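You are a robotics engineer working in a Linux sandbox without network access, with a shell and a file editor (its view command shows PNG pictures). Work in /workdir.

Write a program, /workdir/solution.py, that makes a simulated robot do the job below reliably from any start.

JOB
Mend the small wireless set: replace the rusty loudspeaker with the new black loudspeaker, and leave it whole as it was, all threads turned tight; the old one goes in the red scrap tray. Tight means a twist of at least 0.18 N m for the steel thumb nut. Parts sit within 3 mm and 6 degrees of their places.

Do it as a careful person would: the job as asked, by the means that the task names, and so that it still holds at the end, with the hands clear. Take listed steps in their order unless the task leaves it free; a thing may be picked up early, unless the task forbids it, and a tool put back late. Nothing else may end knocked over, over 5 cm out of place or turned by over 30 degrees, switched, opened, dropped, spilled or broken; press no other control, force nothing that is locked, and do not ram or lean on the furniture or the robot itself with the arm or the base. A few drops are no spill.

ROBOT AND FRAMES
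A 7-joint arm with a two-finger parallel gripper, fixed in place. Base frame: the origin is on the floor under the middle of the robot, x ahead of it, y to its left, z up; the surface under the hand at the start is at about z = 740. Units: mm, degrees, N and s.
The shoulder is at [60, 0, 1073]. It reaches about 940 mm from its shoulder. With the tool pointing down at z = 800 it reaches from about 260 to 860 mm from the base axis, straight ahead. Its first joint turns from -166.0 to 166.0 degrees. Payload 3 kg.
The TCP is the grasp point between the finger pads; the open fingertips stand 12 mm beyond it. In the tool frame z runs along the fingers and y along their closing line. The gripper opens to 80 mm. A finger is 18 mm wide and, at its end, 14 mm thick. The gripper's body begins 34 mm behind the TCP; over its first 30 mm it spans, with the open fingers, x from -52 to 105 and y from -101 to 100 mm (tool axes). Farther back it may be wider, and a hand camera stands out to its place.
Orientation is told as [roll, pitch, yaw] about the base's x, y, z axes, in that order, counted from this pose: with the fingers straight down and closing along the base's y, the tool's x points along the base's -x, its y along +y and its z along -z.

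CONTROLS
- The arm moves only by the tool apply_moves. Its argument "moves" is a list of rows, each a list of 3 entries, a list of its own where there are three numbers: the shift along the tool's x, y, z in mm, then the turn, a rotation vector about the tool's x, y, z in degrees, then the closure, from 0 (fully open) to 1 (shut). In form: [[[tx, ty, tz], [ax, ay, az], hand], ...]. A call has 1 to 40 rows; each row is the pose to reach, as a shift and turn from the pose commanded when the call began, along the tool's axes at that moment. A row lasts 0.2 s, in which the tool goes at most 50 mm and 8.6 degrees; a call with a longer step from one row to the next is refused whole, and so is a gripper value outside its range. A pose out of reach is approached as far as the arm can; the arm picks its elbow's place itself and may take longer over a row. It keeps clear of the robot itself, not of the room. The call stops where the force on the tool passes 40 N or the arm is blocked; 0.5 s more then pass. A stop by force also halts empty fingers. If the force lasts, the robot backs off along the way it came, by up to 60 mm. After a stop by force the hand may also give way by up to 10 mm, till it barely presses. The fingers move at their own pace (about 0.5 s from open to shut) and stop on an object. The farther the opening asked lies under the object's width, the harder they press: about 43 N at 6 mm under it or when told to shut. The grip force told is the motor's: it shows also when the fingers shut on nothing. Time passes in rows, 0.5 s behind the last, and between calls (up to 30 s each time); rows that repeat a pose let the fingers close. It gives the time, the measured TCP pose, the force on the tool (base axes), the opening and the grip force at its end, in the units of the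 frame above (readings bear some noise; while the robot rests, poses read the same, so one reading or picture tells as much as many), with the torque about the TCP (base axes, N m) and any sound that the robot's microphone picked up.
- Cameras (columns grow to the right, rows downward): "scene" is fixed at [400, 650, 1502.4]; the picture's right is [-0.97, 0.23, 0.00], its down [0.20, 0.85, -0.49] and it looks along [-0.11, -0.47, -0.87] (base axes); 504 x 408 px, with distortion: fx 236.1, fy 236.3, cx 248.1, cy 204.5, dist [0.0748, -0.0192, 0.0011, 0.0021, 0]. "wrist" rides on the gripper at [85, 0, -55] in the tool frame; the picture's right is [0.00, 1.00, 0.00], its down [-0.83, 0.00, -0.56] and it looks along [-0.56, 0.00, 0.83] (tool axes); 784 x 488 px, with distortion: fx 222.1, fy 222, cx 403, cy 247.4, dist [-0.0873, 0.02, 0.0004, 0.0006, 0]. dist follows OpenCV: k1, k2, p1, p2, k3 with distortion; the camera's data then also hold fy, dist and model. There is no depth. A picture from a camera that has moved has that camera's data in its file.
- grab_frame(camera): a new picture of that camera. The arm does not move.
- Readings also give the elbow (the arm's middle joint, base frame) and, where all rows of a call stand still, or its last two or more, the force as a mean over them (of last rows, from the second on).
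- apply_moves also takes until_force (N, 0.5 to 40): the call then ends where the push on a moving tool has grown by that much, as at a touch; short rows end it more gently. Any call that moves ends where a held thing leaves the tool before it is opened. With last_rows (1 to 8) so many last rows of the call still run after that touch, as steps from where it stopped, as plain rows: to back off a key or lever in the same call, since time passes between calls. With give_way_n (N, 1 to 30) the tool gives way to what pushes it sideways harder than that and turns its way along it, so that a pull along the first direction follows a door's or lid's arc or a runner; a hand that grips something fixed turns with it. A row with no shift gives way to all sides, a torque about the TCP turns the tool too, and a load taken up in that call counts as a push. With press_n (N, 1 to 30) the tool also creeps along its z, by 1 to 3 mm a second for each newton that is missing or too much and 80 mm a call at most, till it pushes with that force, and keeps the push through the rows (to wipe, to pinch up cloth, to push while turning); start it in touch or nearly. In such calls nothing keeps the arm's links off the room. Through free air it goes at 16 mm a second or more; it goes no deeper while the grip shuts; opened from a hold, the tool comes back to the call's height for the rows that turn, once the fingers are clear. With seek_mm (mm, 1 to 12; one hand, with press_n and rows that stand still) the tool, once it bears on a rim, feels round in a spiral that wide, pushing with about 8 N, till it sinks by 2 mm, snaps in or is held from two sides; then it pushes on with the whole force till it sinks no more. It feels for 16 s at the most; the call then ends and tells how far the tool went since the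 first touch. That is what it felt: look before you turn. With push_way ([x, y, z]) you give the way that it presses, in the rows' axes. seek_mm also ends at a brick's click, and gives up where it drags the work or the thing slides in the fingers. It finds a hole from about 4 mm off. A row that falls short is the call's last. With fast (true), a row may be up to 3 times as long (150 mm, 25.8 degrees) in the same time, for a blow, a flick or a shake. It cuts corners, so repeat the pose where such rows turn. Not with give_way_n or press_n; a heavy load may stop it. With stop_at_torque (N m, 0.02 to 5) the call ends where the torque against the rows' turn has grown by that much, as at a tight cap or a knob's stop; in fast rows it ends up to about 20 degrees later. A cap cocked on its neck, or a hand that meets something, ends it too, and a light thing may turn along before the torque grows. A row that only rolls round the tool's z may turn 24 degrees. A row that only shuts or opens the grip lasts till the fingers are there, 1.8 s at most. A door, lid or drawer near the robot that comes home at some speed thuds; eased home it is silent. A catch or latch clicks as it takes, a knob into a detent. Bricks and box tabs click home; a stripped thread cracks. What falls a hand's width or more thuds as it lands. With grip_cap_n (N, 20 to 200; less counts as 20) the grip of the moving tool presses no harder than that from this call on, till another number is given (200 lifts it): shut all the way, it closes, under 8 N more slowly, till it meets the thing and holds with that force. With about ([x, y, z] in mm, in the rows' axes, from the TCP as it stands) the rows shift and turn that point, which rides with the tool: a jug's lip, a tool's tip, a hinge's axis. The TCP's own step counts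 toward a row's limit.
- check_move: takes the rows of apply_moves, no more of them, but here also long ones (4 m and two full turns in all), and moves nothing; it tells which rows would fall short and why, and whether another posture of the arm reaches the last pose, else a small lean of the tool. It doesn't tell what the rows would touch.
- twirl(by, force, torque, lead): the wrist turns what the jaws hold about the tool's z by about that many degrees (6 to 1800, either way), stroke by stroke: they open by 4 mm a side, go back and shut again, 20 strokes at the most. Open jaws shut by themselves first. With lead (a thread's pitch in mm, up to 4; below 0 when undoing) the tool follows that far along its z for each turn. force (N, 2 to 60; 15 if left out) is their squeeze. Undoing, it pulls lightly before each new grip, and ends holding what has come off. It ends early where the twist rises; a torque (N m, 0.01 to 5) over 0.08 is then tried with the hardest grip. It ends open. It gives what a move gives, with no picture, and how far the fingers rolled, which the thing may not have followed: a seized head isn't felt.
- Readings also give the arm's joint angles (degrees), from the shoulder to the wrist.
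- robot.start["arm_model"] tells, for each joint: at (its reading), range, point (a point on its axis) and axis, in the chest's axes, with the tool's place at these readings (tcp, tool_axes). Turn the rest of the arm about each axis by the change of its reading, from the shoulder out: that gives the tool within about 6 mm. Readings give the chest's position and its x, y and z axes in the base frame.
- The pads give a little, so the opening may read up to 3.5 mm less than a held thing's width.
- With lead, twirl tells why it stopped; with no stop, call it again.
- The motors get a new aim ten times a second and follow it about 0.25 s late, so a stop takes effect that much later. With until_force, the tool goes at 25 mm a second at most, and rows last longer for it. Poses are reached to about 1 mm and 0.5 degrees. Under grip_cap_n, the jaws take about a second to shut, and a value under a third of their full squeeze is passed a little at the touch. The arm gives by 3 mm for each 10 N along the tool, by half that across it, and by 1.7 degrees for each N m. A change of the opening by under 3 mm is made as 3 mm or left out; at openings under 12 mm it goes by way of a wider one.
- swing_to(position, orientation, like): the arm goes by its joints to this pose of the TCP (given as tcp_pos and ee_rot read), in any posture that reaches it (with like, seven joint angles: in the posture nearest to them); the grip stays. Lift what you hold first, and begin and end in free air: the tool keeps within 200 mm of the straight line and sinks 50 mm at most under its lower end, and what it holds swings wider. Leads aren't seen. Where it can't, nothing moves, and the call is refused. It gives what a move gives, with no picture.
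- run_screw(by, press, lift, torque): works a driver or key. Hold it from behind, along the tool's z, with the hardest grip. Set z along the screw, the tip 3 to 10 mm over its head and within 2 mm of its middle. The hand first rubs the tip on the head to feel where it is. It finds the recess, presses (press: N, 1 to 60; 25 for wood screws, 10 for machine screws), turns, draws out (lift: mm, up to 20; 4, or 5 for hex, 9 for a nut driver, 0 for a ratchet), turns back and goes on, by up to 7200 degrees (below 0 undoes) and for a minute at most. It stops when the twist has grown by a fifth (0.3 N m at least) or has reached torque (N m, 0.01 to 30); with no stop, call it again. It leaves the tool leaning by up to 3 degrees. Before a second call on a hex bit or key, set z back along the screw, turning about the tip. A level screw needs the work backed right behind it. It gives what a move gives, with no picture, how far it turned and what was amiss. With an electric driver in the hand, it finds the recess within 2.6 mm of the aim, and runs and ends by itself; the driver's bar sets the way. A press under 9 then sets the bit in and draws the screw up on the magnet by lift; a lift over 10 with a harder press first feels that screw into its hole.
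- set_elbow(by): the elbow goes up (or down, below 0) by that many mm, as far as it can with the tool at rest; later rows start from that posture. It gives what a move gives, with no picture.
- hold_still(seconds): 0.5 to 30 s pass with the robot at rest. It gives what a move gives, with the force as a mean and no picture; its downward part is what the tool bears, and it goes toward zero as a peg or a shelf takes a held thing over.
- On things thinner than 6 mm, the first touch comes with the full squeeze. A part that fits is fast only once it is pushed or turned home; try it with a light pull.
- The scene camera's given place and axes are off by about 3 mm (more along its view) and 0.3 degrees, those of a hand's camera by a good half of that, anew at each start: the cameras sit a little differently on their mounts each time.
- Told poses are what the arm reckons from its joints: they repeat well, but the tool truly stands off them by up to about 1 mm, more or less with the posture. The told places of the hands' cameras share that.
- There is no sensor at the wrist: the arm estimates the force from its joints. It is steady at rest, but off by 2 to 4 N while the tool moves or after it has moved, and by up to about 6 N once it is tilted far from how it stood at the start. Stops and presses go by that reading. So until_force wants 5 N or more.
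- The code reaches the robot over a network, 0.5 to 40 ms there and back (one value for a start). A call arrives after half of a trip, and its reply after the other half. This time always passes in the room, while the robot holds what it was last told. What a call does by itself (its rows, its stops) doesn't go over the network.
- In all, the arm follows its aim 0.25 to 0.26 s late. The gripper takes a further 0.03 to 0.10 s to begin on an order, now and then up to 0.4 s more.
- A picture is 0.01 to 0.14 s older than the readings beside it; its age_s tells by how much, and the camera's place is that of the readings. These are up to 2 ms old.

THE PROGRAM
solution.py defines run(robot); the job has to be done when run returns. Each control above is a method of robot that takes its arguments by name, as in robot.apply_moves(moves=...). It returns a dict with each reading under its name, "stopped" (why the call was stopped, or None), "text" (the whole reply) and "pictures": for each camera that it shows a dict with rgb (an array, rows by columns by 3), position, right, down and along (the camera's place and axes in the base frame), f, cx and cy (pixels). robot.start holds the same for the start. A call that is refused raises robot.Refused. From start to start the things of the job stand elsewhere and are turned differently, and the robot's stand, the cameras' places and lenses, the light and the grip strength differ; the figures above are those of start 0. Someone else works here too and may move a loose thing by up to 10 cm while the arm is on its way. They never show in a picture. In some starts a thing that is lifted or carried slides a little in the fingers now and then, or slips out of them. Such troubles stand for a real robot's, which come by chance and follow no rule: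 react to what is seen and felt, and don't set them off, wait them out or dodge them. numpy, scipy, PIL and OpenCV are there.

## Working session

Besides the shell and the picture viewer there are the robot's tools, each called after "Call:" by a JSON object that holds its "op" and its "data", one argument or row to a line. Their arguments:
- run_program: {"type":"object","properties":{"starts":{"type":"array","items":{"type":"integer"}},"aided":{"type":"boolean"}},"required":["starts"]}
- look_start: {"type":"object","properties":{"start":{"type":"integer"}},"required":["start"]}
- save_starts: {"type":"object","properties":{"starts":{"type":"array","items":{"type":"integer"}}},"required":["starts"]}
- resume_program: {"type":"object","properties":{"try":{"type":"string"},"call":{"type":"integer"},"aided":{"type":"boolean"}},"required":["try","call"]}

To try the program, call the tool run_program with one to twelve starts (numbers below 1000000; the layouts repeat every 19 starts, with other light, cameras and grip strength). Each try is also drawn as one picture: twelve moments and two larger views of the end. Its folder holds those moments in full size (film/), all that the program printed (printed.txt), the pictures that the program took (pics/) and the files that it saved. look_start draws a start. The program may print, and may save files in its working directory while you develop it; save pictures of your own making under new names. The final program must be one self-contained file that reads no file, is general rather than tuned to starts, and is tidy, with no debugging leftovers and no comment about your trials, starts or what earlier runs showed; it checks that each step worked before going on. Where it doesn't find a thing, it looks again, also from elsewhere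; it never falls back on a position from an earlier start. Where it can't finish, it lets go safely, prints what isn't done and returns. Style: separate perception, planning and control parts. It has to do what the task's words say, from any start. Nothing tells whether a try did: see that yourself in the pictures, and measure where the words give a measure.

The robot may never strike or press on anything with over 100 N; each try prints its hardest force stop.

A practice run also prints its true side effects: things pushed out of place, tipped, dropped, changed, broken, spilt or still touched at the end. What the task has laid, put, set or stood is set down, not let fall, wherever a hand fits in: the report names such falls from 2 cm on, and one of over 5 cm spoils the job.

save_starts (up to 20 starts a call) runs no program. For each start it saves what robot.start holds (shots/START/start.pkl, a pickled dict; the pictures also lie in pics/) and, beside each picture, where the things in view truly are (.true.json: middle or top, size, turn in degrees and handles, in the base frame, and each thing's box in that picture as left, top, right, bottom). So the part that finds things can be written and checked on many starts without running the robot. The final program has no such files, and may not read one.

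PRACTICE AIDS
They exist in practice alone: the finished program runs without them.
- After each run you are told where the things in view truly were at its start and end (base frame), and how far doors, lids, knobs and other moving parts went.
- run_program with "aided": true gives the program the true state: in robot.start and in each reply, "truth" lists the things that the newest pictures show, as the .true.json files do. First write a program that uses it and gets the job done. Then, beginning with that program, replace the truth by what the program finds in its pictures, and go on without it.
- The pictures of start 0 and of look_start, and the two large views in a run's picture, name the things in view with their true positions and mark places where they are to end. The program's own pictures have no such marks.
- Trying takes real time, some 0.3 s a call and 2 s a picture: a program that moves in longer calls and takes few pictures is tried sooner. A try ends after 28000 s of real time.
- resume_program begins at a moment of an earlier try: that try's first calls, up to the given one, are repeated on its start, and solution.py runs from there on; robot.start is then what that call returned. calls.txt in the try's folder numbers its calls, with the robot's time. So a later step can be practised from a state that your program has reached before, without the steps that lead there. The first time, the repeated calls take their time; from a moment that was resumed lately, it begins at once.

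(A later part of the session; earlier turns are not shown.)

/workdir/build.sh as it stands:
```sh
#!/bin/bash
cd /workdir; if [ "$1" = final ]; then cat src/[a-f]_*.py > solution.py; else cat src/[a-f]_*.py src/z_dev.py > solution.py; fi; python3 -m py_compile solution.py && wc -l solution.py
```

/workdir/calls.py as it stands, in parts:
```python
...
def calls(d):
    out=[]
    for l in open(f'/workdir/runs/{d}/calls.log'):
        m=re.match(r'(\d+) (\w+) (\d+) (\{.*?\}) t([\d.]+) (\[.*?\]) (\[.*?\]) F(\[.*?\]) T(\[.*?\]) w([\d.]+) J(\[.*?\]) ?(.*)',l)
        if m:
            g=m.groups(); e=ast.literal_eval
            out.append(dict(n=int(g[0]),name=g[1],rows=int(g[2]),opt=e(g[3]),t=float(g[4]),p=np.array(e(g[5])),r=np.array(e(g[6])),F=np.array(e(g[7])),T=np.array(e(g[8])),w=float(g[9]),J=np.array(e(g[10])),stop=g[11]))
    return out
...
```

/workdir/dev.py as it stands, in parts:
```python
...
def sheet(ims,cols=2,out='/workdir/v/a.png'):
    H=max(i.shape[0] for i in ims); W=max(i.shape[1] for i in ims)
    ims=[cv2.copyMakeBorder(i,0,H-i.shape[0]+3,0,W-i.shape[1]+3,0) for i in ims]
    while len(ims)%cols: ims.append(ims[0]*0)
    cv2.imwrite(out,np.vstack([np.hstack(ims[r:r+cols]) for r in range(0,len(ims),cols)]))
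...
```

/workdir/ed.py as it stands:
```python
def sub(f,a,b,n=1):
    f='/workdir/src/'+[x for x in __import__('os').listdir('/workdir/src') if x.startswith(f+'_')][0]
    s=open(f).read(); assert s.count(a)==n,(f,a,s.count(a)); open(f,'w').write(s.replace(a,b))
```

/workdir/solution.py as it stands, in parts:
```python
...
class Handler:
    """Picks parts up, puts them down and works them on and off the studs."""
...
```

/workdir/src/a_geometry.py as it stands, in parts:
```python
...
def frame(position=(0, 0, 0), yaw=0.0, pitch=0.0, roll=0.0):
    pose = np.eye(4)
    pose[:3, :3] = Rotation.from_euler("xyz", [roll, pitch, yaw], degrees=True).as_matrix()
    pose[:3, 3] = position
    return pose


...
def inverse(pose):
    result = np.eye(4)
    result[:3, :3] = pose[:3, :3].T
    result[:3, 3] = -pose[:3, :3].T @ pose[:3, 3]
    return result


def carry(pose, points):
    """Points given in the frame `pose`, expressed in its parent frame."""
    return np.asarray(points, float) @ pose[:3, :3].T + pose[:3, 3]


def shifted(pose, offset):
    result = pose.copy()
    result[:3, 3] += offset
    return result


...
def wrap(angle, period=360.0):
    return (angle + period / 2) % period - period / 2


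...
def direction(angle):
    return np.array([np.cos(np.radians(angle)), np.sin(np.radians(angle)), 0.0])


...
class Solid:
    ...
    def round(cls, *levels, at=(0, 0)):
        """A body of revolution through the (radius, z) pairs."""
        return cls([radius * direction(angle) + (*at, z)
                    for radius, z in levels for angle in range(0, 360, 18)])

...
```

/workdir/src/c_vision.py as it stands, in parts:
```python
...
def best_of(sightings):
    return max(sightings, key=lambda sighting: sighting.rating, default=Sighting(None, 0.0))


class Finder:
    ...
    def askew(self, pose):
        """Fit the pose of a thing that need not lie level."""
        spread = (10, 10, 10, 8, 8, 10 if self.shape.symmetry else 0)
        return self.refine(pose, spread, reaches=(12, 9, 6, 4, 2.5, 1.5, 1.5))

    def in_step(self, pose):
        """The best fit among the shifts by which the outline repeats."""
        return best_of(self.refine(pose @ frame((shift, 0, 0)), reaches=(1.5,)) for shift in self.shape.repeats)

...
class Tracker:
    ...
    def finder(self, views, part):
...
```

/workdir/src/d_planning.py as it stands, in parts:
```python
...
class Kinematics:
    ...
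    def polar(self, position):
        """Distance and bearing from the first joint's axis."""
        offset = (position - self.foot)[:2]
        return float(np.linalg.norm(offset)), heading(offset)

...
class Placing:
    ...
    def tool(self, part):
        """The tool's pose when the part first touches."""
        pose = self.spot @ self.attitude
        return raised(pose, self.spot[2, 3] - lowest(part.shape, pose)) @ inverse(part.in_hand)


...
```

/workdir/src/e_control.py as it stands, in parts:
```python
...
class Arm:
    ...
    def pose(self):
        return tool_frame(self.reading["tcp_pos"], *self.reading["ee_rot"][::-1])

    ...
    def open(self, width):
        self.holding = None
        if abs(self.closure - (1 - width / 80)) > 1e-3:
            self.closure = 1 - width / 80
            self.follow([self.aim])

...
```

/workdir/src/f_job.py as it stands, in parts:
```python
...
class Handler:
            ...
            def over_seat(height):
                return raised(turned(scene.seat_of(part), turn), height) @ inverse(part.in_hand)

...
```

```bash
cd /workdir && cat > e4.py <<'EOF'
from ed import sub
sub('c','''            found.append(finder.in_step(finder.askew(part.pose).pose))
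''','''            found.append(finder.askew(part.pose))
        found.append(finder.in_step(best_of(found).pose))
''')
sub('f','''    PROBES = [np.zeros(3)] + [radius * direction(360 * (k + 0.5 * (radius > 2)) / count)
                              for radius, count in ((1.4, 6), (2.7, 10)) for k in range(count)]
''','''    PROBES = [radius * direction(angle) for radius, count in ((0, 1), (1.1, 6), (2.0, 10), (2.9, 12))
              for angle in sorted(wrap(np.arange(count) * 360 / count), key=abs)]
''')
sub('f','''        self.tracker = lookout.tracker

    # ---- taking''','''        self.tracker = lookout.tracker
        self.stud_offset = np.zeros(3)      # from where the studs are seen to where they are felt

    # ---- taking''')
sub('f','''        """Feel the held part over the ends of the studs; returns the tool's pose at the seat."""
        arm = self.arm
        for number, offset in enumerate(self.PROBES):
''','''        """Feel the held part over the ends of the studs, in widening rings; returns the tool's pose at the seat."""
        arm = self.arm
        inward = frame(yaw=arm.kinematics.polar(arm.aim[:3, 3])[1] + 180)
        for number, probe in enumerate(carry(inward, self.PROBES)):
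''')
sub('f','''            tool = shifted(over_seat(0), offset)
''','''            tool = shifted(over_seat(0), self.stud_offset + probe)
''')
sub('f','''            if arm.pose[2, 3] < tool[2, 3] + entry - 2.8:
                return tool
''','''            if arm.pose[2, 3] < tool[2, 3] + entry - 2.8:
                self.stud_offset = np.clip(self.stud_offset + 0.6 * probe, -1.2, 1.2)
                return tool
''')
EOF
python3 e4.py; cat > chk.py <<'EOF'
from dev import *
W={}
for d in sorted(sum((glob.glob(f'runs/{n}_start*') for n in sys.argv[1:]),[])):
    if 'mended' not in open(d+'/printed.txt').read(): continue
    P=pickle.load(open(d+'/meta.pkl','rb'))['pics']; seq={}
    for p in P:
        T=[t for t in p.get('truth',[]) if 'centre' in t and 'goal' not in t['name']]; C=[t for t in T if 'radio cab' in t['name']]
        if not C: continue
        f=inverse(frame(C[0]['centre'],C[0]['yaw']))
        for t in T:
            q=carry(f,t['centre']); n=t['name']
            if 'loudspeaker' in n: n='speaker'
            if 'clamp' in n or 'nut' in n: n=n.split()[-1]+('+' if q[0]>0 else '-')
            if abs(q[0])<120 and abs(q[1])<90 and 'cabinet' not in n: seq.setdefault(n,[]).append((q,t['yaw']-C[0]['yaw'],t['tilt'],t['name']))
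    out=[]
    for n,s in sorted(seq.items()):
        a,b=s[0],s[-1]; e=(np.linalg.norm(b[0]-a[0]),abs(wrap(b[1]-a[1])) if n[-1] not in '+-' else 0,abs(b[2]-a[2]))
        W.setdefault(n.rstrip('+-'),[]).append(e)
        if e[0]>2.5 or max(e[1:])>3.5 or (n=='speaker' and 'new' not in b[3]): out.append((n,(b[0]-a[0]).round(1),e[1:]))
    if out: print(d,out)
for n,e in W.items(): print(n,len(e),'mean',np.mean(e,0),'max',np.max(e,0))
EOF
python3 chk.py 040 041 042
```

```text
runs/042_start70 [('red wireless module', array([ 1.2,  2. , -2. ]), (0.0, 1))]
blue battery pack 27 mean [1.35 0.04 1.07] max [2.45 1.   3.  ]
clamp 54 mean [0.86 0.   0.04] max [2.24 0.   1.  ]
midget back cover 27 mean [1.08 0.22 0.  ] max [2.14 1.   0.  ]
nut 54 mean [0.87 0.   0.  ] max [2.36 0.   0.  ]
plywood shelf 27 mean [1.31 0.07 0.81] max [2.24 1.   2.  ]
red wireless module 27 mean [1.54 0.11 0.96] max [3.05 1.   3.  ]
speaker 27 mean [1.11 0.85 0.  ] max [2.35 2.   0.  ]
```

```bash
cd /workdir && ./build.sh final && (python3 -m pyflakes solution.py 2>&1 | head); awk 'length>125' solution.py | wc -l; grep -n -i "truth\|pickle\|open(\"\|debug\|trial" solution.py | head; python3 - <<'EOF'
import solution as s, numpy as np
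np.set_printoptions(precision=2,suppress=True); print(len(s.Handler.PROBES), np.array(s.Handler.PROBES)[:8,:2].tolist())
EOF
cp solution.py final_v1.py
```

```text
2239 solution.py
python3.13: No module named pyflakes
2
29 [[0.0, 0.0], [1.1, 0.0], [0.5500000000000002, 0.9526279441628825], [0.5500000000000002, -0.9526279441628825], [-0.5499999999999998, 0.9526279441628827], [-0.5499999999999998, -0.9526279441628827], [-1.1, -1.3471114790620887e-16], [2.0, 0.0]]
```

Call:
{"op": "run_program", "data": {
  "starts": [200,201,202,203,204,205,206,207,208,209,210,211]
}}

```text
start 200: the program ran to its end; ended at 1042 s after 680 calls; force stops 0; side effects: none; picture: runs/043_start200/film.png
truly, at the start (base frame, mm): midget radio cabinet middle [624.0, 229.0, 798.0], turned -109.0 degrees; new black loudspeaker middle [338.0, 476.0, 764.0], turned -5.0 degrees; midget back cover middle [631.0, 227.0, 848.0], turned -109.0 degrees; steel thumb nut middle [654.0, 295.0, 848.0], turned -109.0 degrees; steel thumb nut middle [607.0, 159.0, 848.0], turned -109.0 degrees; red scrap tray top [470.0, 628.0, 744.0], turned 135.0 degrees
truly, at the end (base frame, mm): midget radio cabinet middle [625.0, 230.0, 798.0], turned -109.0 degrees; midget back cover middle [632.0, 228.0, 848.0], turned -109.0 degrees; steel thumb nut middle [655.0, 296.0, 848.0], turned -176.0 degrees; steel thumb nut middle [608.0, 160.0, 848.0], turned -116.0 degrees; rusty loudspeaker middle [470.0, 629.0, 768.0], turned -78.0 degrees; red scrap tray top [470.0, 628.0, 744.0], turned 135.0 degrees; radio leaflet middle [829.0, 454.0, 873.0], turned -42.0 degrees; silver valve screen middle [879.0, -9.0, 771.0], turned -45.0 degrees; silver valve screen middle [933.0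, 45.0, 771.0], turned -45.0 degrees
The set is mended.

start 201: the program ran to its end; ended at 895 s after 621 calls; force stops 0; side effects: none; picture: runs/043_start201/film.png
truly, at the start (base frame, mm): midget radio cabinet middle [711.0, 159.0, 798.0], turned -3.0 degrees; new black loudspeaker middle [521.0, 340.0, 764.0], turned 77.0 degrees; midget back cover middle [712.0, 166.0, 848.0], turned -3.0 degrees; steel thumb nut middle [640.0, 170.0, 848.0], turned -3.0 degrees; steel thumb nut middle [784.0, 162.0, 848.0], turned -3.0 degrees; red scrap tray top [611.0, 557.0, 744.0], turned 135.0 degrees
truly, at the end (base frame, mm): midget radio cabinet middle [715.0, 158.0, 798.0], turned -3.0 degrees; midget back cover middle [715.0, 164.0, 848.0], turned -3.0 degrees; steel thumb nut middle [643.0, 169.0, 848.0], turned 79.0 degrees; steel thumb nut middle [787.0, 162.0, 848.0], turned 128.0 degrees; rusty loudspeaker middle [612.0, 558.0, 768.0], turned 137.0 degrees; red scrap tray top [611.0, 557.0, 744.0], turned 135.0 degrees; radio leaflet middle [980.0, 438.0, 873.0], turned -51.0 degrees; silver valve screen middle [1020.0, -80.0, 771.0], turned -45.0 degrees; red scrap tray middle [611.0, 557.0, 754.0], turned -45.0 degrees
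The set is mended.

start 202: the program ran to its end; ended at 897 s after 623 calls; force stops 0; side effects: none; picture: runs/043_start202/film.png
truly, at the start (base frame, mm): midget radio cabinet middle [540.0, 187.0, 798.0], turned -45.0 degrees; new black loudspeaker middle [700.0, 360.0, 764.0], turned -17.0 degrees; midget back cover middle [545.0, 192.0, 848.0], turned -45.0 degrees; steel thumb nut middle [494.0, 243.0, 848.0], turned -45.0 degrees; steel thumb nut middle [596.0, 142.0, 848.0], turned -45.0 degrees; red scrap tray top [576.0, 593.0, 744.0], turned 135.0 degrees
truly, at the end (base frame, mm): midget radio cabinet middle [540.0, 188.0, 798.0], turned -45.0 degrees; midget back cover middle [545.0, 194.0, 848.0], turned -45.0 degrees; steel thumb nut middle [494.0, 244.0, 848.0], turned 153.0 degrees; steel thumb nut middle [597.0, 142.0, 848.0], turned 97.0 degrees; rusty loudspeaker middle [572.0, 588.0, 768.0], turned 122.0 degrees; red scrap tray top [576.0, 593.0, 744.0], turned 135.0 degrees; red scrap tray middle [576.0, 593.0, 754.0], turned -45.0 degrees
The set is mended.

start 203: the program ran to its end; ended at 1105 s after 731 calls; force stops 0; side effects: none; picture: runs/043_start203/film.png
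truly, at the start (base frame, mm): midget radio cabinet middle [656.0, 393.0, 798.0], turned 10.0 degrees; new black loudspeaker middle [422.0, 544.0, 764.0], turned 78.0 degrees; midget back cover middle [655.0, 400.0, 848.0], turned 10.0 degrees; steel thumb nut middle [584.0, 388.0, 848.0], turned 10.0 degrees; steel thumb nut middle [726.0, 412.0, 848.0], turned 10.0 degrees; red scrap tray top [505.0, 734.0, 744.0], turned 135.0 degrees
truly, at the end (base frame, mm): midget radio cabinet middle [651.0, 397.0, 798.0], turned 9.0 degrees; midget back cover middle [650.0, 405.0, 848.0], turned 9.0 degrees; steel thumb nut middle [579.0, 393.0, 848.0], turned 111.0 degrees; steel thumb nut middle [721.0, 416.0, 848.0], turned -158.0 degrees; rusty loudspeaker middle [504.0, 732.0, 768.0], turned 5.0 degrees; red scrap tray top [505.0, 734.0, 744.0], turned 135.0 degrees; radio leaflet middle [888.0, 634.0, 873.0], turned -42.0 degrees; red scrap tray middle [505.0, 734.0, 754.0], turned -45.0 degrees; silver valve screen middle [914.0, 97.0, 771.0], turned -45.0 degrees; silver valve screen middle [968.0, 151.0, 771.0], turned -45.0 degrees
The set is mended.

start 204: the program ran to its end; ended at 901 s after 621 calls; force stops 0; side effects: none; picture: runs/043_start204/film.png
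truly, at the start (base frame, mm): midget radio cabinet middle [654.0, -214.0, 798.0], turned -81.0 degrees; new black loudspeaker middle [707.0, 63.0, 764.0], turned -76.0 degrees; midget back cover middle [661.0, -213.0, 848.0], turned -81.0 degrees; steel thumb nut middle [649.0, -142.0, 848.0], turned -81.0 degrees; steel thumb nut middle [672.0, -284.0, 848.0], turned -81.0 degrees; red scrap tray top [926.0, 112.0, 744.0], turned 90.0 degrees
truly, at the end (base frame, mm): midget radio cabinet middle [653.0, -217.0, 798.0], turned -81.0 degrees; midget back cover middle [662.0, -215.0, 848.0], turned -81.0 degrees; steel thumb nut middle [649.0, -144.0, 848.0], turned 41.0 degrees; steel thumb nut middle [672.0, -286.0, 848.0], turned -41.0 degrees; rusty loudspeaker middle [923.0, 112.0, 768.0], turned -48.0 degrees; red scrap tray top [926.0, 112.0, 744.0], turned 90.0 degrees; radio leaflet middle [1047.0, -221.0, 873.0], turned -90.0 degrees
The set is mended.

start 205: the program ran to its end; ended at 901 s after 619 calls; force stops 0; side effects: none; picture: runs/043_start205/film.png
truly, at the start (base frame, mm): midget radio cabinet middle [506.0, 361.0, 798.0], turned -42.0 degrees; new black loudspeaker middle [293.0, 507.0, 764.0], turned 162.0 degrees; midget back cover middle [511.0, 366.0, 848.0], turned -42.0 degrees; steel thumb nut middle [458.0, 414.0, 848.0], turned -42.0 degrees; steel thumb nut middle [565.0, 318.0, 848.0], turned -42.0 degrees; red scrap tray top [434.0, 663.0, 744.0], turned 135.0 degrees
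truly, at the end (base frame, mm): midget radio cabinet middle [498.0, 356.0, 798.0], turned -42.0 degrees; midget back cover middle [502.0, 362.0, 848.0], turned -41.0 degrees; steel thumb nut middle [449.0, 409.0, 848.0], turned 60.0 degrees; steel thumb nut middle [557.0, 314.0, 848.0], turned -84.0 degrees; rusty loudspeaker middle [436.0, 666.0, 768.0], turned -13.0 degrees; red scrap tray top [434.0, 663.0, 744.0], turned 135.0 degrees; red scrap tray middle [434.0, 663.0, 754.0], turned -45.0 degrees; radio leaflet middle [840.0, 519.0, 873.0], turned -49.0 degrees
The set is mended.

start 206: the program ran to its end; ended at 1389 s after 684 calls; force stops 0; side effects: none; picture: runs/043_start206/film.png
truly, at the start (base frame, mm): midget radio cabinet middle [609.0, 333.0, 798.0], turned -75.0 degrees; new black loudspeaker middle [361.0, 544.0, 764.0], turned -76.0 degrees; midget back cover middle [616.0, 335.0, 848.0], turned -75.0 degrees; steel thumb nut middle [597.0, 405.0, 848.0], turned -75.0 degrees; steel thumb nut middle [634.0, 265.0, 848.0], turned -75.0 degrees; red scrap tray top [540.0, 699.0, 744.0], turned 135.0 degrees
truly, at the end (base frame, mm): midget radio cabinet middle [602.0, 332.0, 798.0], turned -75.0 degrees; midget back cover middle [608.0, 334.0, 848.0], turned -75.0 degrees; steel thumb nut middle [350.0, 401.0, 747.0], turned -141.0 degrees; steel thumb nut middle [229.0, 498.0, 747.0], turned 90.0 degrees; rusty loudspeaker middle [536.0, 695.0, 768.0], turned 114.0 degrees; red scrap tray top [540.0, 699.0, 744.0], turned 135.0 degrees; red scrap tray middle [540.0, 699.0, 754.0], turned -45.0 degrees
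Stopped: the hand cannot get at the thumb nut.  Not done: turn the thumb nuts tight; check the result.

start 207: the program ran to its end; ended at 904 s after 625 calls; force stops 0; side effects: none; picture: runs/043_start207/film.png
truly, at the start (base frame, mm): midget radio cabinet middle [575.0, 318.0, 798.0], turned 2.0 degrees; new black loudspeaker middle [331.0, 460.0, 764.0], turned -62.0 degrees; midget back cover middle [575.0, 325.0, 848.0], turned 2.0 degrees; steel thumb nut middle [503.0, 323.0, 848.0], turned 2.0 degrees; steel thumb nut middle [647.0, 327.0, 848.0], turned 2.0 degrees; red scrap tray top [450.0, 602.0, 744.0], turned -146.0 degrees; red scrap tray middle [450.0, 602.0, 754.0], turned 34.0 degrees
truly, at the end (base frame, mm): midget radio cabinet middle [567.0, 313.0, 798.0], turned 1.0 degrees; midget back cover middle [566.0, 321.0, 848.0], turned 1.0 degrees; steel thumb nut middle [495.0, 319.0, 848.0], turned 156.0 degrees; steel thumb nut middle [639.0, 322.0, 848.0], turned 100.0 degrees; rusty loudspeaker middle [450.0, 606.0, 768.0], turned 29.0 degrees; red scrap tray top [450.0, 602.0, 744.0], turned -146.0 degrees; red scrap tray middle [450.0, 602.0, 754.0], turned 34.0 degrees; radio leaflet middle [812.0, 589.0, 873.0], turned -50.0 degrees
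The set is mended.

start 208: the program ran to its end; ended at 920 s after 648 calls; force stops 0; side effects: none; picture: runs/043_start208/film.png
truly, at the start (base frame, mm): midget radio cabinet middle [706.0, 237.0, 798.0], turned -13.0 degrees; new black loudspeaker middle [383.0, 463.0, 764.0], turned -152.0 degrees; midget back cover middle [707.0, 244.0, 848.0], turned -13.0 degrees; steel thumb nut middle [637.0, 260.0, 848.0], turned -13.0 degrees; steel thumb nut middle [777.0, 227.0, 848.0], turned -13.0 degrees; red scrap tray top [505.0, 663.0, 744.0], turned 135.0 degrees
truly, at the end (base frame, mm): midget radio cabinet middle [702.0, 232.0, 798.0], turned -13.0 degrees; midget back cover middle [703.0, 240.0, 848.0], turned -12.0 degrees; steel thumb nut middle [633.0, 255.0, 848.0], turned 77.0 degrees; steel thumb nut middle [774.0, 224.0, 848.0], turned 136.0 degrees; rusty loudspeaker middle [498.0, 655.0, 768.0], turned 132.0 degrees; red scrap tray top [505.0, 663.0, 744.0], turned 135.0 degrees; radio leaflet middle [849.0, 478.0, 873.0], turned -45.0 degrees; silver valve screen middle [914.0, 26.0, 771.0], turned -45.0 degrees; silver valve screen middle [968.0, 80.0, 771.0], turned -45.0 degrees
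The set is mended.

start 209: the program ran to its end; ended at 912 s after 637 calls; force stops 0; side effects: none; picture: runs/043_start209/film.png
truly, at the start (base frame, mm): midget radio cabinet middle [706.0, 221.0, 798.0], turned -103.0 degrees; new black loudspeaker middle [451.0, 429.0, 764.0], turned -24.0 degrees; midget back cover middle [713.0, 219.0, 848.0], turned -103.0 degrees; steel thumb nut middle [729.0, 289.0, 848.0], turned -103.0 degrees; steel thumb nut middle [698.0, 149.0, 848.0], turned -103.0 degrees; red scrap tray top [576.0, 593.0, 744.0], turned 135.0 degrees
truly, at the end (base frame, mm): midget radio cabinet middle [705.0, 222.0, 798.0], turned -103.0 degrees; midget back cover middle [713.0, 221.0, 848.0], turned -103.0 degrees; steel thumb nut middle [728.0, 291.0, 848.0], turned 20.0 degrees; steel thumb nut middle [696.0, 150.0, 848.0], turned -12.0 degrees; rusty loudspeaker middle [574.0, 594.0, 768.0], turned 50.0 degrees; red scrap tray top [576.0, 593.0, 744.0], turned 135.0 degrees; radio leaflet middle [941.0, 381.0, 873.0], turned -43.0 degrees; silver valve screen middle [985.0, -45.0, 771.0], turned -45.0 degrees; silver valve screen middle [1039.0, 9.0, 771.0], turned -45.0 degrees; red scrap tray middle [576.0, 593.0, 754.0], turned -45.0 degrees
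The set is mended.

start 210: the program ran to its end; ended at 1224 s after 645 calls; force stops 0; side effects: none; picture: runs/043_start210/film.png
truly, at the start (base frame, mm): midget radio cabinet middle [604.0, 246.0, 798.0], turned -93.0 degrees; new black loudspeaker middle [407.0, 449.0, 764.0], turned -86.0 degrees; midget back cover middle [612.0, 245.0, 848.0], turned -93.0 degrees; steel thumb nut middle [616.0, 317.0, 848.0], turned -93.0 degrees; steel thumb nut middle [607.0, 173.0, 848.0], turned -93.0 degrees; red scrap tray top [576.0, 593.0, 744.0], turned 135.0 degrees
truly, at the end (base frame, mm): midget radio cabinet middle [601.0, 247.0, 798.0], turned -93.0 degrees; midget back cover middle [608.0, 247.0, 848.0], turned -93.0 degrees; steel thumb nut middle [360.0, 320.0, 747.0], turned 46.0 degrees; steel thumb nut middle [431.0, 444.0, 751.0], turned -44.0 degrees; rusty loudspeaker middle [575.0, 595.0, 768.0], turned 77.0 degrees; red scrap tray top [576.0, 593.0, 744.0], turned 135.0 degrees; red scrap tray middle [576.0, 593.0, 754.0], turned -45.0 degrees; folded blue t-shirt middle [343.0, 779.0, 769.0], turned -44.0 degrees; folded blue t-shirt middle [346.0, 786.0, 749.0], turned -46.0 degrees
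Stopped: the part has left the fingers.  Not done: turn the thumb nuts tight; check the result.

start 211: the program ran to its end; ended at 919 s after 630 calls; force stops 0; side effects: none; picture: runs/043_start211/film.png
truly, at the start (base frame, mm): midget radio cabinet middle [648.0, 245.0, 798.0], turned -81.0 degrees; new black loudspeaker middle [414.0, 383.0, 764.0], turned -72.0 degrees; midget back cover middle [655.0, 246.0, 848.0], turned -81.0 degrees; steel thumb nut middle [645.0, 318.0, 848.0], turned -81.0 degrees; steel thumb nut middle [666.0, 175.0, 848.0], turned -81.0 degrees; red scrap tray top [540.0, 557.0, 744.0], turned 135.0 degrees
truly, at the end (base frame, mm): midget radio cabinet middle [651.0, 247.0, 798.0], turned -81.0 degrees; midget back cover middle [658.0, 248.0, 848.0], turned -81.0 degrees; steel thumb nut middle [647.0, 319.0, 848.0], turned -47.0 degrees; steel thumb nut middle [669.0, 177.0, 848.0], turned -56.0 degrees; rusty loudspeaker middle [540.0, 559.0, 768.0], turned -41.0 degrees; red scrap tray top [540.0, 557.0, 744.0], turned 135.0 degrees; radio leaflet middle [931.0, 403.0, 873.0], turned -50.0 degrees; red scrap tray middle [540.0, 557.0, 754.0], turned -45.0 degrees
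The set is mended.
```

```bash
cd /workdir; for s in 206 210; do echo == $s; ls runs/043_start$s runs/043_start$s/pics | tail -8; ls runs/043_start$s/pics/*wrist.png | wc -l; done; cat > ul.py <<'EOF'
import sys,glob,json,numpy as np
d=glob.glob(f'runs/{sys.argv[1]}')[0]
C=[l.split() for l in open(d+'/calls.txt')]; G=[c for c in C if c[3]=='grab_frame']
F=sorted(glob.glob(d+'/pics/*_wrist.json'),key=lambda f:int(f.split('/')[-1].split('_')[0]))[-len(G):]
for k,(g,f) in enumerate(zip(G,F)):
    if k>=int(sys.argv[2]):
        j=json.load(open(f)); print(k,g[0],g[1],f.split('/')[-1][:-5],np.round(j['position']),np.round(j['along'],2))
EOF
python3 ul.py 043_start206 95 | head -70
```

```text
== 206
730_wrist.json
730_wrist.png
732_wrist.json
732_wrist.png
737_wrist.json
737_wrist.png
741_wrist.json
741_wrist.png
174
== 210
688_wrist.json
688_wrist.png
694_wrist.json
694_wrist.png
696_wrist.json
696_wrist.png
698_wrist.json
698_wrist.png
166
95 420 611.4 467_wrist [402. 453. 920.] [-0.49 -0.28 -0.83]
96 422 613.1 469_wrist [402. 453. 840.] [-0.49 -0.28 -0.83]
97 427 618.5 474_wrist [400. 453. 835.] [-0.48 -0.28 -0.83]
98 434 630.5 481_wrist [ 293.  354. 1026.] [ 0.18  0.28 -0.94]
99 438 652.4 486_wrist [323. 454. 968.] [-0.21 -0.22 -0.95]
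100 440 658.2 488_wrist [323. 454. 888.] [-0.21 -0.22 -0.95]
101 442 663.9 490_wrist [323. 454. 967.] [-0.21 -0.22 -0.95]
102 444 669.6 492_wrist [323. 454. 967.] [-0.21 -0.22 -0.95]
103 448 678.6 496_wrist [267. 398. 920.] [ 0.4   0.4  -0.83]
104 452 688.5 501_wrist [324. 454. 967.] [-0.22 -0.21 -0.95]
105 454 693.9 503_wrist [324. 454. 967.] [-0.22 -0.21 -0.95]
106 456 699.9 505_wrist [324. 453. 887.] [-0.22 -0.21 -0.95]
107 461 709.6 510_wrist [323. 455. 882.] [-0.22 -0.22 -0.95]
108 463 716.1 512_wrist [392. 305. 803.] [-0.38  0.84 -0.39]
109 468 723.4 518_wrist [392. 304. 838.] [-0.38  0.84 -0.38]
110 470 732.5 520_wrist [386. 308. 872.] [-0.37  0.84 -0.4 ]
111 472 738.5 522_wrist [387. 308. 792.] [-0.37  0.84 -0.4 ]
112 477 752.2 527_wrist [387. 307. 787.] [-0.38  0.83 -0.4 ]
113 479 757.9 529_wrist [354. 398. 902.] [ 0.23 -0.14 -0.96]
114 484 765.2 535_wrist [354. 398. 936.] [ 0.23 -0.14 -0.96]
115 488 776.7 539_wrist [422. 359. 920.] [-0.49  0.28 -0.83]
116 494 793.4 545_wrist [ 309.  346. 1026.] [ 0.19  0.27 -0.94]
117 498 817.0 550_wrist [347. 396. 967.] [-0.08 -0.3  -0.95]
118 500 826.3 552_wrist [347. 398. 967.] [-0.08 -0.3  -0.95]
119 502 835.6 554_wrist [347. 398. 967.] [-0.08 -0.3  -0.95]
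120 504 845.0 556_wrist [347. 398. 968.] [-0.08 -0.3  -0.95]
121 508 857.6 561_wrist [326. 320. 920.] [ 0.14  0.54 -0.83]
122 512 871.5 565_wrist [348. 396. 967.] [-0.08 -0.29 -0.95]
123 514 880.6 567_wrist [347. 397. 968.] [-0.08 -0.29 -0.95]
124 516 890.1 569_wrist [347. 397. 888.] [-0.08 -0.29 -0.95]
125 521 903.1 575_wrist [346. 397. 882.] [-0.08 -0.29 -0.95]
126 523 909.6 577_wrist [440. 345. 798.] [-0.81  0.49 -0.33]
127 528 916.7 582_wrist [441. 346. 834.] [-0.8   0.49 -0.34]
128 530 926.2 584_wrist [437. 352. 872.] [-0.79  0.46 -0.4 ]
129 532 932.5 586_wrist [436. 352. 792.] [-0.79  0.46 -0.4 ]
130 537 942.1 591_wrist [436. 351. 787.] [-0.79  0.46 -0.4 ]
131 539 947.6 593_wrist [372. 385. 897.] [ 0.05 -0.02 -1.  ]
132 544 954.9 599_wrist [371. 385. 931.] [ 0.05 -0.02 -1.  ]
133 548 966.8 603_wrist [420. 360. 920.] [-0.49  0.28 -0.83]
134 554 983.3 609_wrist [ 305.  348. 1026.] [ 0.2   0.27 -0.94]
135 558 1005.8 614_wrist [344. 399. 968.] [-0.08 -0.3  -0.95]
136 560 1015.0 616_wrist [344. 399. 968.] [-0.08 -0.3  -0.95]
137 562 1023.6 618_wrist [344. 399. 968.] [-0.08 -0.3  -0.95]
138 566 1035.9 622_wrist [324. 321. 920.] [ 0.15  0.54 -0.83]
139 570 1049.0 626_wrist [344. 399. 968.] [-0.08 -0.29 -0.95]
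140 572 1057.7 629_wrist [344. 399. 968.] [-0.08 -0.29 -0.95]
141 574 1067.0 631_wrist [344. 399. 888.] [-0.08 -0.29 -0.95]
142 579 1079.8 636_wrist [345. 400. 882.] [-0.08 -0.3  -0.95]
143 581 1086.1 638_wrist [376. 297. 803.] [-0.23  0.9  -0.37]
144 583 1090.8 640_wrist [441. 346. 806.] [-0.79  0.47 -0.4 ]
145 585 1092.5 642_wrist [442. 346. 810.] [-0.78  0.46 -0.43]
146 590 1099.6 647_wrist [442. 346. 847.] [-0.77  0.46 -0.44]
147 594 1114.5 652_wrist [308. 376. 948.] [ 0.31  0.06 -0.95]
148 596 1123.6 654_wrist [308. 376. 868.] [ 0.31  0.06 -0.95]
149 601 1135.8 659_wrist [308. 376. 862.] [ 0.31  0.05 -0.95]
150 608 1144.0 666_wrist [ 329.  365. 1026.] [ 0.2   0.26 -0.94]
151 612 1165.2 670_wrist [344. 244. 967.] [-0.08 -0.29 -0.95]
152 614 1173.5 673_wrist [344. 241. 967.] [-0.08 -0.29 -0.95]
153 616 1182.2 675_wrist [344. 240. 888.] [-0.08 -0.29 -0.95]
154 618 1190.7 677_wrist [344. 240. 968.] [-0.08 -0.29 -0.95]
155 622 1202.7 681_wrist [324. 162. 920.] [ 0.14  0.54 -0.83]
156 626 1215.4 685_wrist [345. 240. 968.] [-0.08 -0.29 -0.95]
157 628 1223.8 687_wrist [344. 241. 888.] [-0.08 -0.29 -0.95]
158 630 1232.6 689_wrist [344. 241. 968.] [-0.08 -0.29 -0.95]
159 632 1241.1 692_wrist [344. 241. 967.] [-0.08 -0.29 -0.95]
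160 636 1253.8 696_wrist [324. 163. 920.] [ 0.15  0.54 -0.83]
161 642 1269.0 702_wrist [ 294.  201. 1026.] [ 0.25  0.21 -0.94]
162 646 1293.0 706_wrist [345. 241. 967.] [-0.08 -0.3  -0.95]
163 648 1302.4 708_wrist [345. 241. 887.] [-0.08 -0.3  -0.95]
164 653 1314.6 714_wrist [344. 241. 883.] [-0.08 -0.29 -0.95]
```

View /workdir/runs/043_start206/film.png

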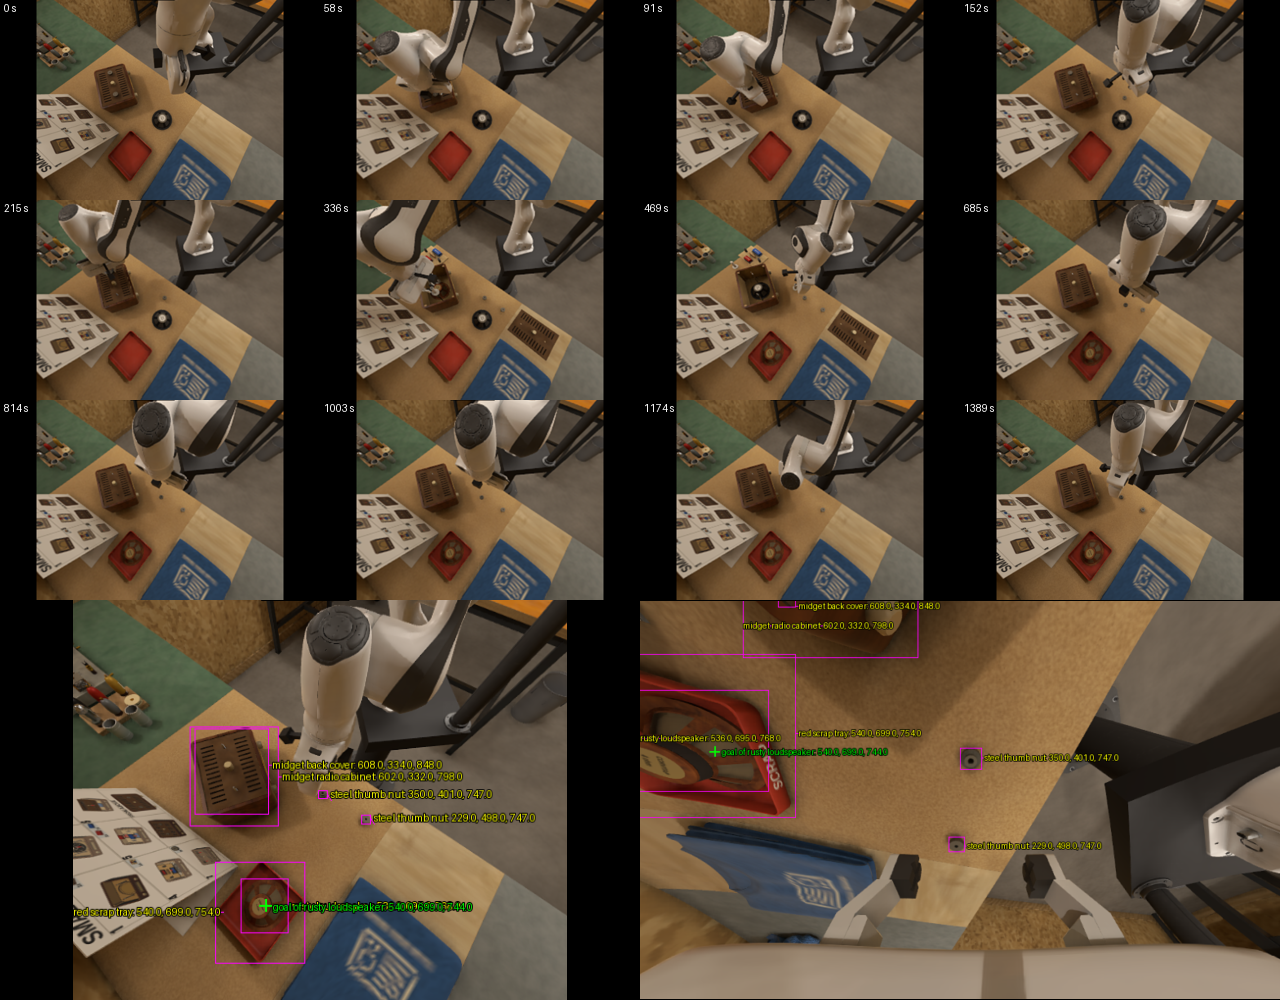

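View /workdir/runs/043_start210/film.png

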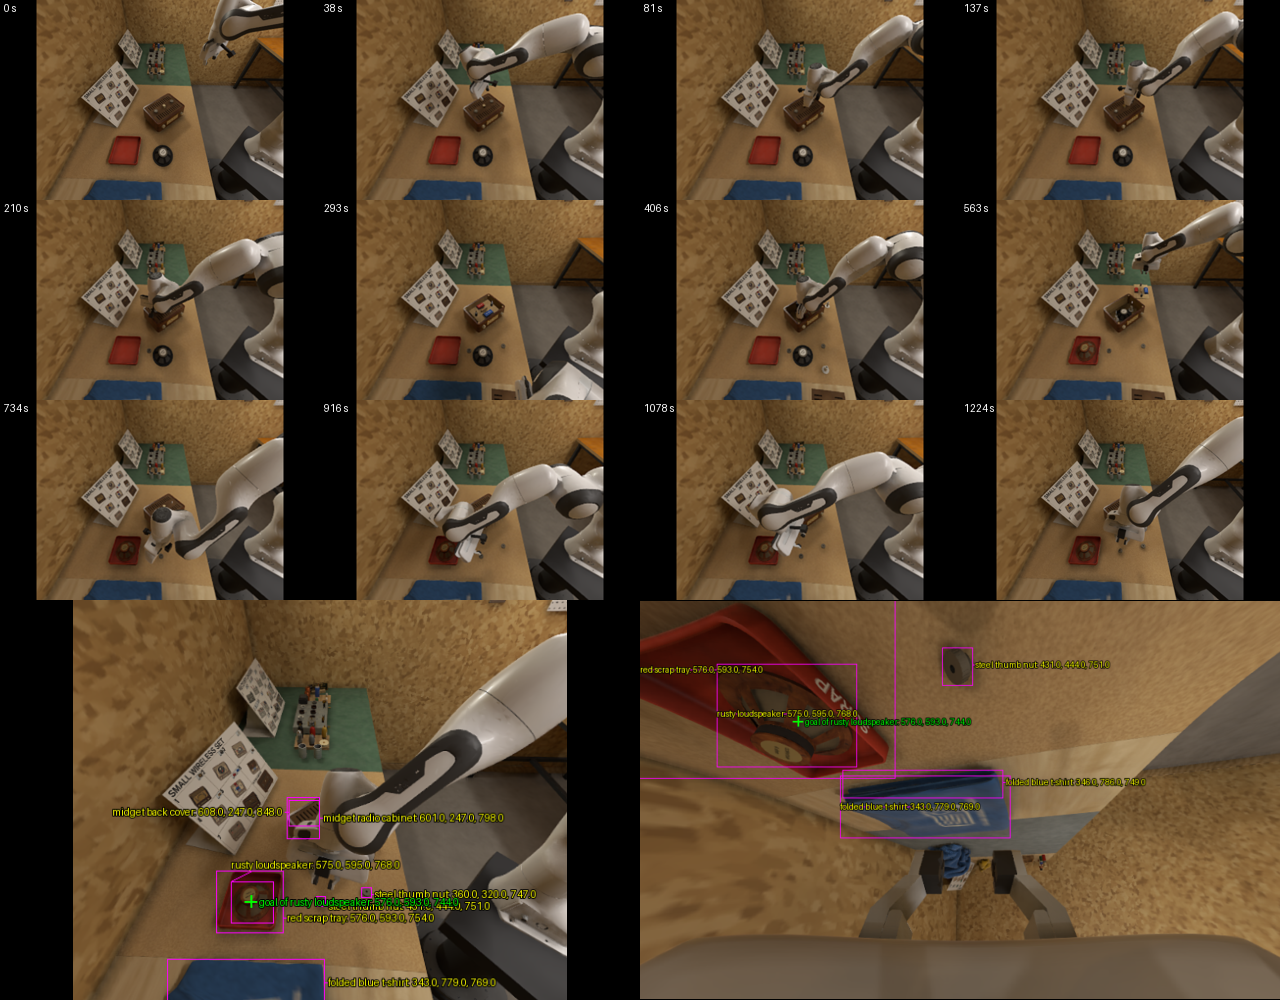

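```bash
cd /workdir && cat > us.py <<'EOF'
import sys,glob,json,numpy as np,cv2
from dev import sheet
d=glob.glob(f'runs/{sys.argv[1]}')[0]
G=[c for c in (l.split() for l in open(d+'/calls.txt')) if c[3]=='grab_frame']
F=sorted(glob.glob(d+'/pics/*_wrist.png'),key=lambda f:int(f.split('/')[-1].split('_')[0]))[-len(G):]
ims=[]
for k in eval(sys.argv[2]):
    im=cv2.imread(F[k])[110:380,290:520]; im=np.clip(im*1.3,0,255).astype(np.uint8); cv2.putText(im,f'{k} {G[k][1]}',(3,15),0,.5,(0,255,255),1); ims.append(im)
sheet(ims,6,sys.argv[3] if len(sys.argv)>3 else '/workdir/v/a.png')
EOF
python3 us.py 043_start206 "range(96,132)"; python3 ul.py 043_start210 97 | head -70; python3 us.py 043_start210 "range(98,134)" /workdir/v/b.png
```

```text
97 429 637.8 475_wrist [460. 458. 958.] [-0.07 -0.08 -0.99]
98 433 650.8 479_wrist [483. 497. 967.] [ 0.28  0.14 -0.95]
99 435 659.5 482_wrist [483. 498. 887.] [ 0.28  0.14 -0.95]
100 440 671.2 487_wrist [484. 496. 882.] [ 0.27  0.14 -0.95]
101 442 677.2 489_wrist [513. 439. 809.] [-0.88  0.18 -0.43]
102 444 678.8 491_wrist [514. 439. 802.] [-0.91  0.19 -0.37]
103 449 685.8 496_wrist [513. 439. 837.] [-0.91  0.19 -0.37]
104 451 691.2 498_wrist [511. 449. 872.] [-0.89  0.19 -0.41]
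105 453 697.1 501_wrist [511. 449. 792.] [-0.89  0.19 -0.41]
106 458 706.8 506_wrist [511. 448. 786.] [-0.9   0.18 -0.4 ]
107 460 712.5 508_wrist [415. 462. 903.] [ 0.27  0.08 -0.96]
108 465 719.9 513_wrist [414. 461. 936.] [ 0.27  0.08 -0.96]
109 469 729.6 517_wrist [492. 480. 920.] [-0.55 -0.11 -0.83]
110 475 743.0 524_wrist [ 368.  408. 1026.] [ 0.2   0.26 -0.94]
111 479 765.1 528_wrist [397. 456. 966.] [-0.21 -0.1  -0.97]
112 481 770.9 530_wrist [397. 456. 967.] [-0.21 -0.1  -0.97]
113 483 777.3 533_wrist [397. 456. 886.] [-0.21 -0.1  -0.97]
114 485 783.5 535_wrist [397. 457. 966.] [-0.21 -0.1  -0.97]
115 489 792.9 539_wrist [332. 424. 920.] [ 0.5   0.26 -0.83]
116 493 801.4 543_wrist [398. 457. 966.] [-0.21 -0.11 -0.97]
117 495 807.4 545_wrist [398. 457. 966.] [-0.21 -0.11 -0.97]
118 497 813.3 547_wrist [397. 458. 967.] [-0.21 -0.11 -0.97]
119 499 819.2 550_wrist [397. 458. 967.] [-0.21 -0.11 -0.97]
120 505 830.9 556_wrist [ 367.  408. 1026.] [ 0.2   0.26 -0.94]
121 509 853.9 560_wrist [397. 457. 966.] [-0.21 -0.1  -0.97]
122 511 860.1 562_wrist [397. 457. 967.] [-0.21 -0.1  -0.97]
123 513 866.1 565_wrist [397. 457. 967.] [-0.21 -0.1  -0.97]
124 515 872.2 567_wrist [397. 457. 967.] [-0.21 -0.1  -0.97]
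125 517 878.8 569_wrist [397. 457. 887.] [-0.21 -0.1  -0.97]
126 521 888.2 573_wrist [332. 424. 920.] [ 0.5   0.25 -0.83]
127 525 897.3 577_wrist [398. 456. 966.] [-0.21 -0.1  -0.97]
128 527 903.4 579_wrist [396. 456. 967.] [-0.21 -0.1  -0.97]
129 529 910.0 581_wrist [396. 456. 886.] [-0.21 -0.1  -0.97]
130 531 916.1 584_wrist [397. 456. 966.] [-0.21 -0.1  -0.97]
131 537 928.6 590_wrist [ 366.  408. 1026.] [ 0.2   0.27 -0.94]
132 541 951.5 594_wrist [397. 457. 966.] [-0.21 -0.11 -0.97]
133 545 961.2 598_wrist [332. 423. 920.] [ 0.5   0.26 -0.82]
134 549 970.5 603_wrist [397. 457. 966.] [-0.21 -0.11 -0.97]
135 551 976.3 605_wrist [397. 457. 967.] [-0.21 -0.11 -0.97]
136 553 982.3 607_wrist [397. 457. 967.] [-0.21 -0.11 -0.97]
137 555 988.4 609_wrist [397. 457. 967.] [-0.21 -0.11 -0.97]
138 559 997.6 613_wrist [332. 424. 920.] [ 0.5   0.26 -0.83]
139 563 1006.5 617_wrist [397. 456. 966.] [-0.21 -0.11 -0.97]
140 569 1018.6 624_wrist [ 367.  408. 1025.] [ 0.2   0.27 -0.94]
141 573 1041.3 628_wrist [397. 457. 966.] [-0.21 -0.11 -0.97]
142 575 1047.3 630_wrist [397. 457. 966.] [-0.21 -0.11 -0.97]
143 577 1053.3 632_wrist [397. 457. 966.] [-0.21 -0.11 -0.97]
144 579 1059.6 634_wrist [397. 457. 966.] [-0.21 -0.11 -0.97]
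145 581 1065.6 636_wrist [397. 457. 966.] [-0.21 -0.11 -0.97]
146 583 1072.0 638_wrist [397. 457. 886.] [-0.21 -0.11 -0.97]
147 587 1081.5 643_wrist [332. 424. 920.] [ 0.51  0.25 -0.82]
148 591 1090.4 647_wrist [397. 457. 967.] [-0.21 -0.11 -0.97]
149 593 1096.3 649_wrist [397. 457. 967.] [-0.21 -0.11 -0.97]
150 595 1102.8 651_wrist [397. 457. 886.] [-0.21 -0.11 -0.97]
151 600 1112.3 656_wrist [397. 457. 881.] [-0.22 -0.1  -0.97]
152 607 1121.2 663_wrist [ 366.  409. 1026.] [ 0.2   0.27 -0.94]
153 611 1143.3 668_wrist [406. 446. 966.] [-0.13 -0.2  -0.97]
154 613 1148.3 670_wrist [406. 446. 966.] [-0.13 -0.2  -0.97]
155 615 1154.4 672_wrist [406. 446. 886.] [-0.13 -0.2  -0.97]
156 617 1160.6 674_wrist [406. 447. 967.] [-0.13 -0.2  -0.97]
157 621 1169.8 678_wrist [366. 386. 920.] [ 0.31  0.47 -0.83]
158 625 1178.8 682_wrist [406. 446. 967.] [-0.13 -0.2  -0.97]
159 627 1184.5 684_wrist [406. 446. 967.] [-0.13 -0.2  -0.97]
160 629 1189.9 686_wrist [406. 446. 967.] [-0.13 -0.2  -0.97]
161 631 1195.7 688_wrist [406. 446. 886.] [-0.13 -0.2  -0.97]
162 636 1205.0 694_wrist [406. 445. 882.] [-0.13 -0.19 -0.97]
163 638 1211.4 696_wrist [464. 370. 803.] [-0.46  0.81 -0.37]
164 640 1213.0 698_wrist [464. 369. 809.] [-0.45  0.79 -0.42]
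```

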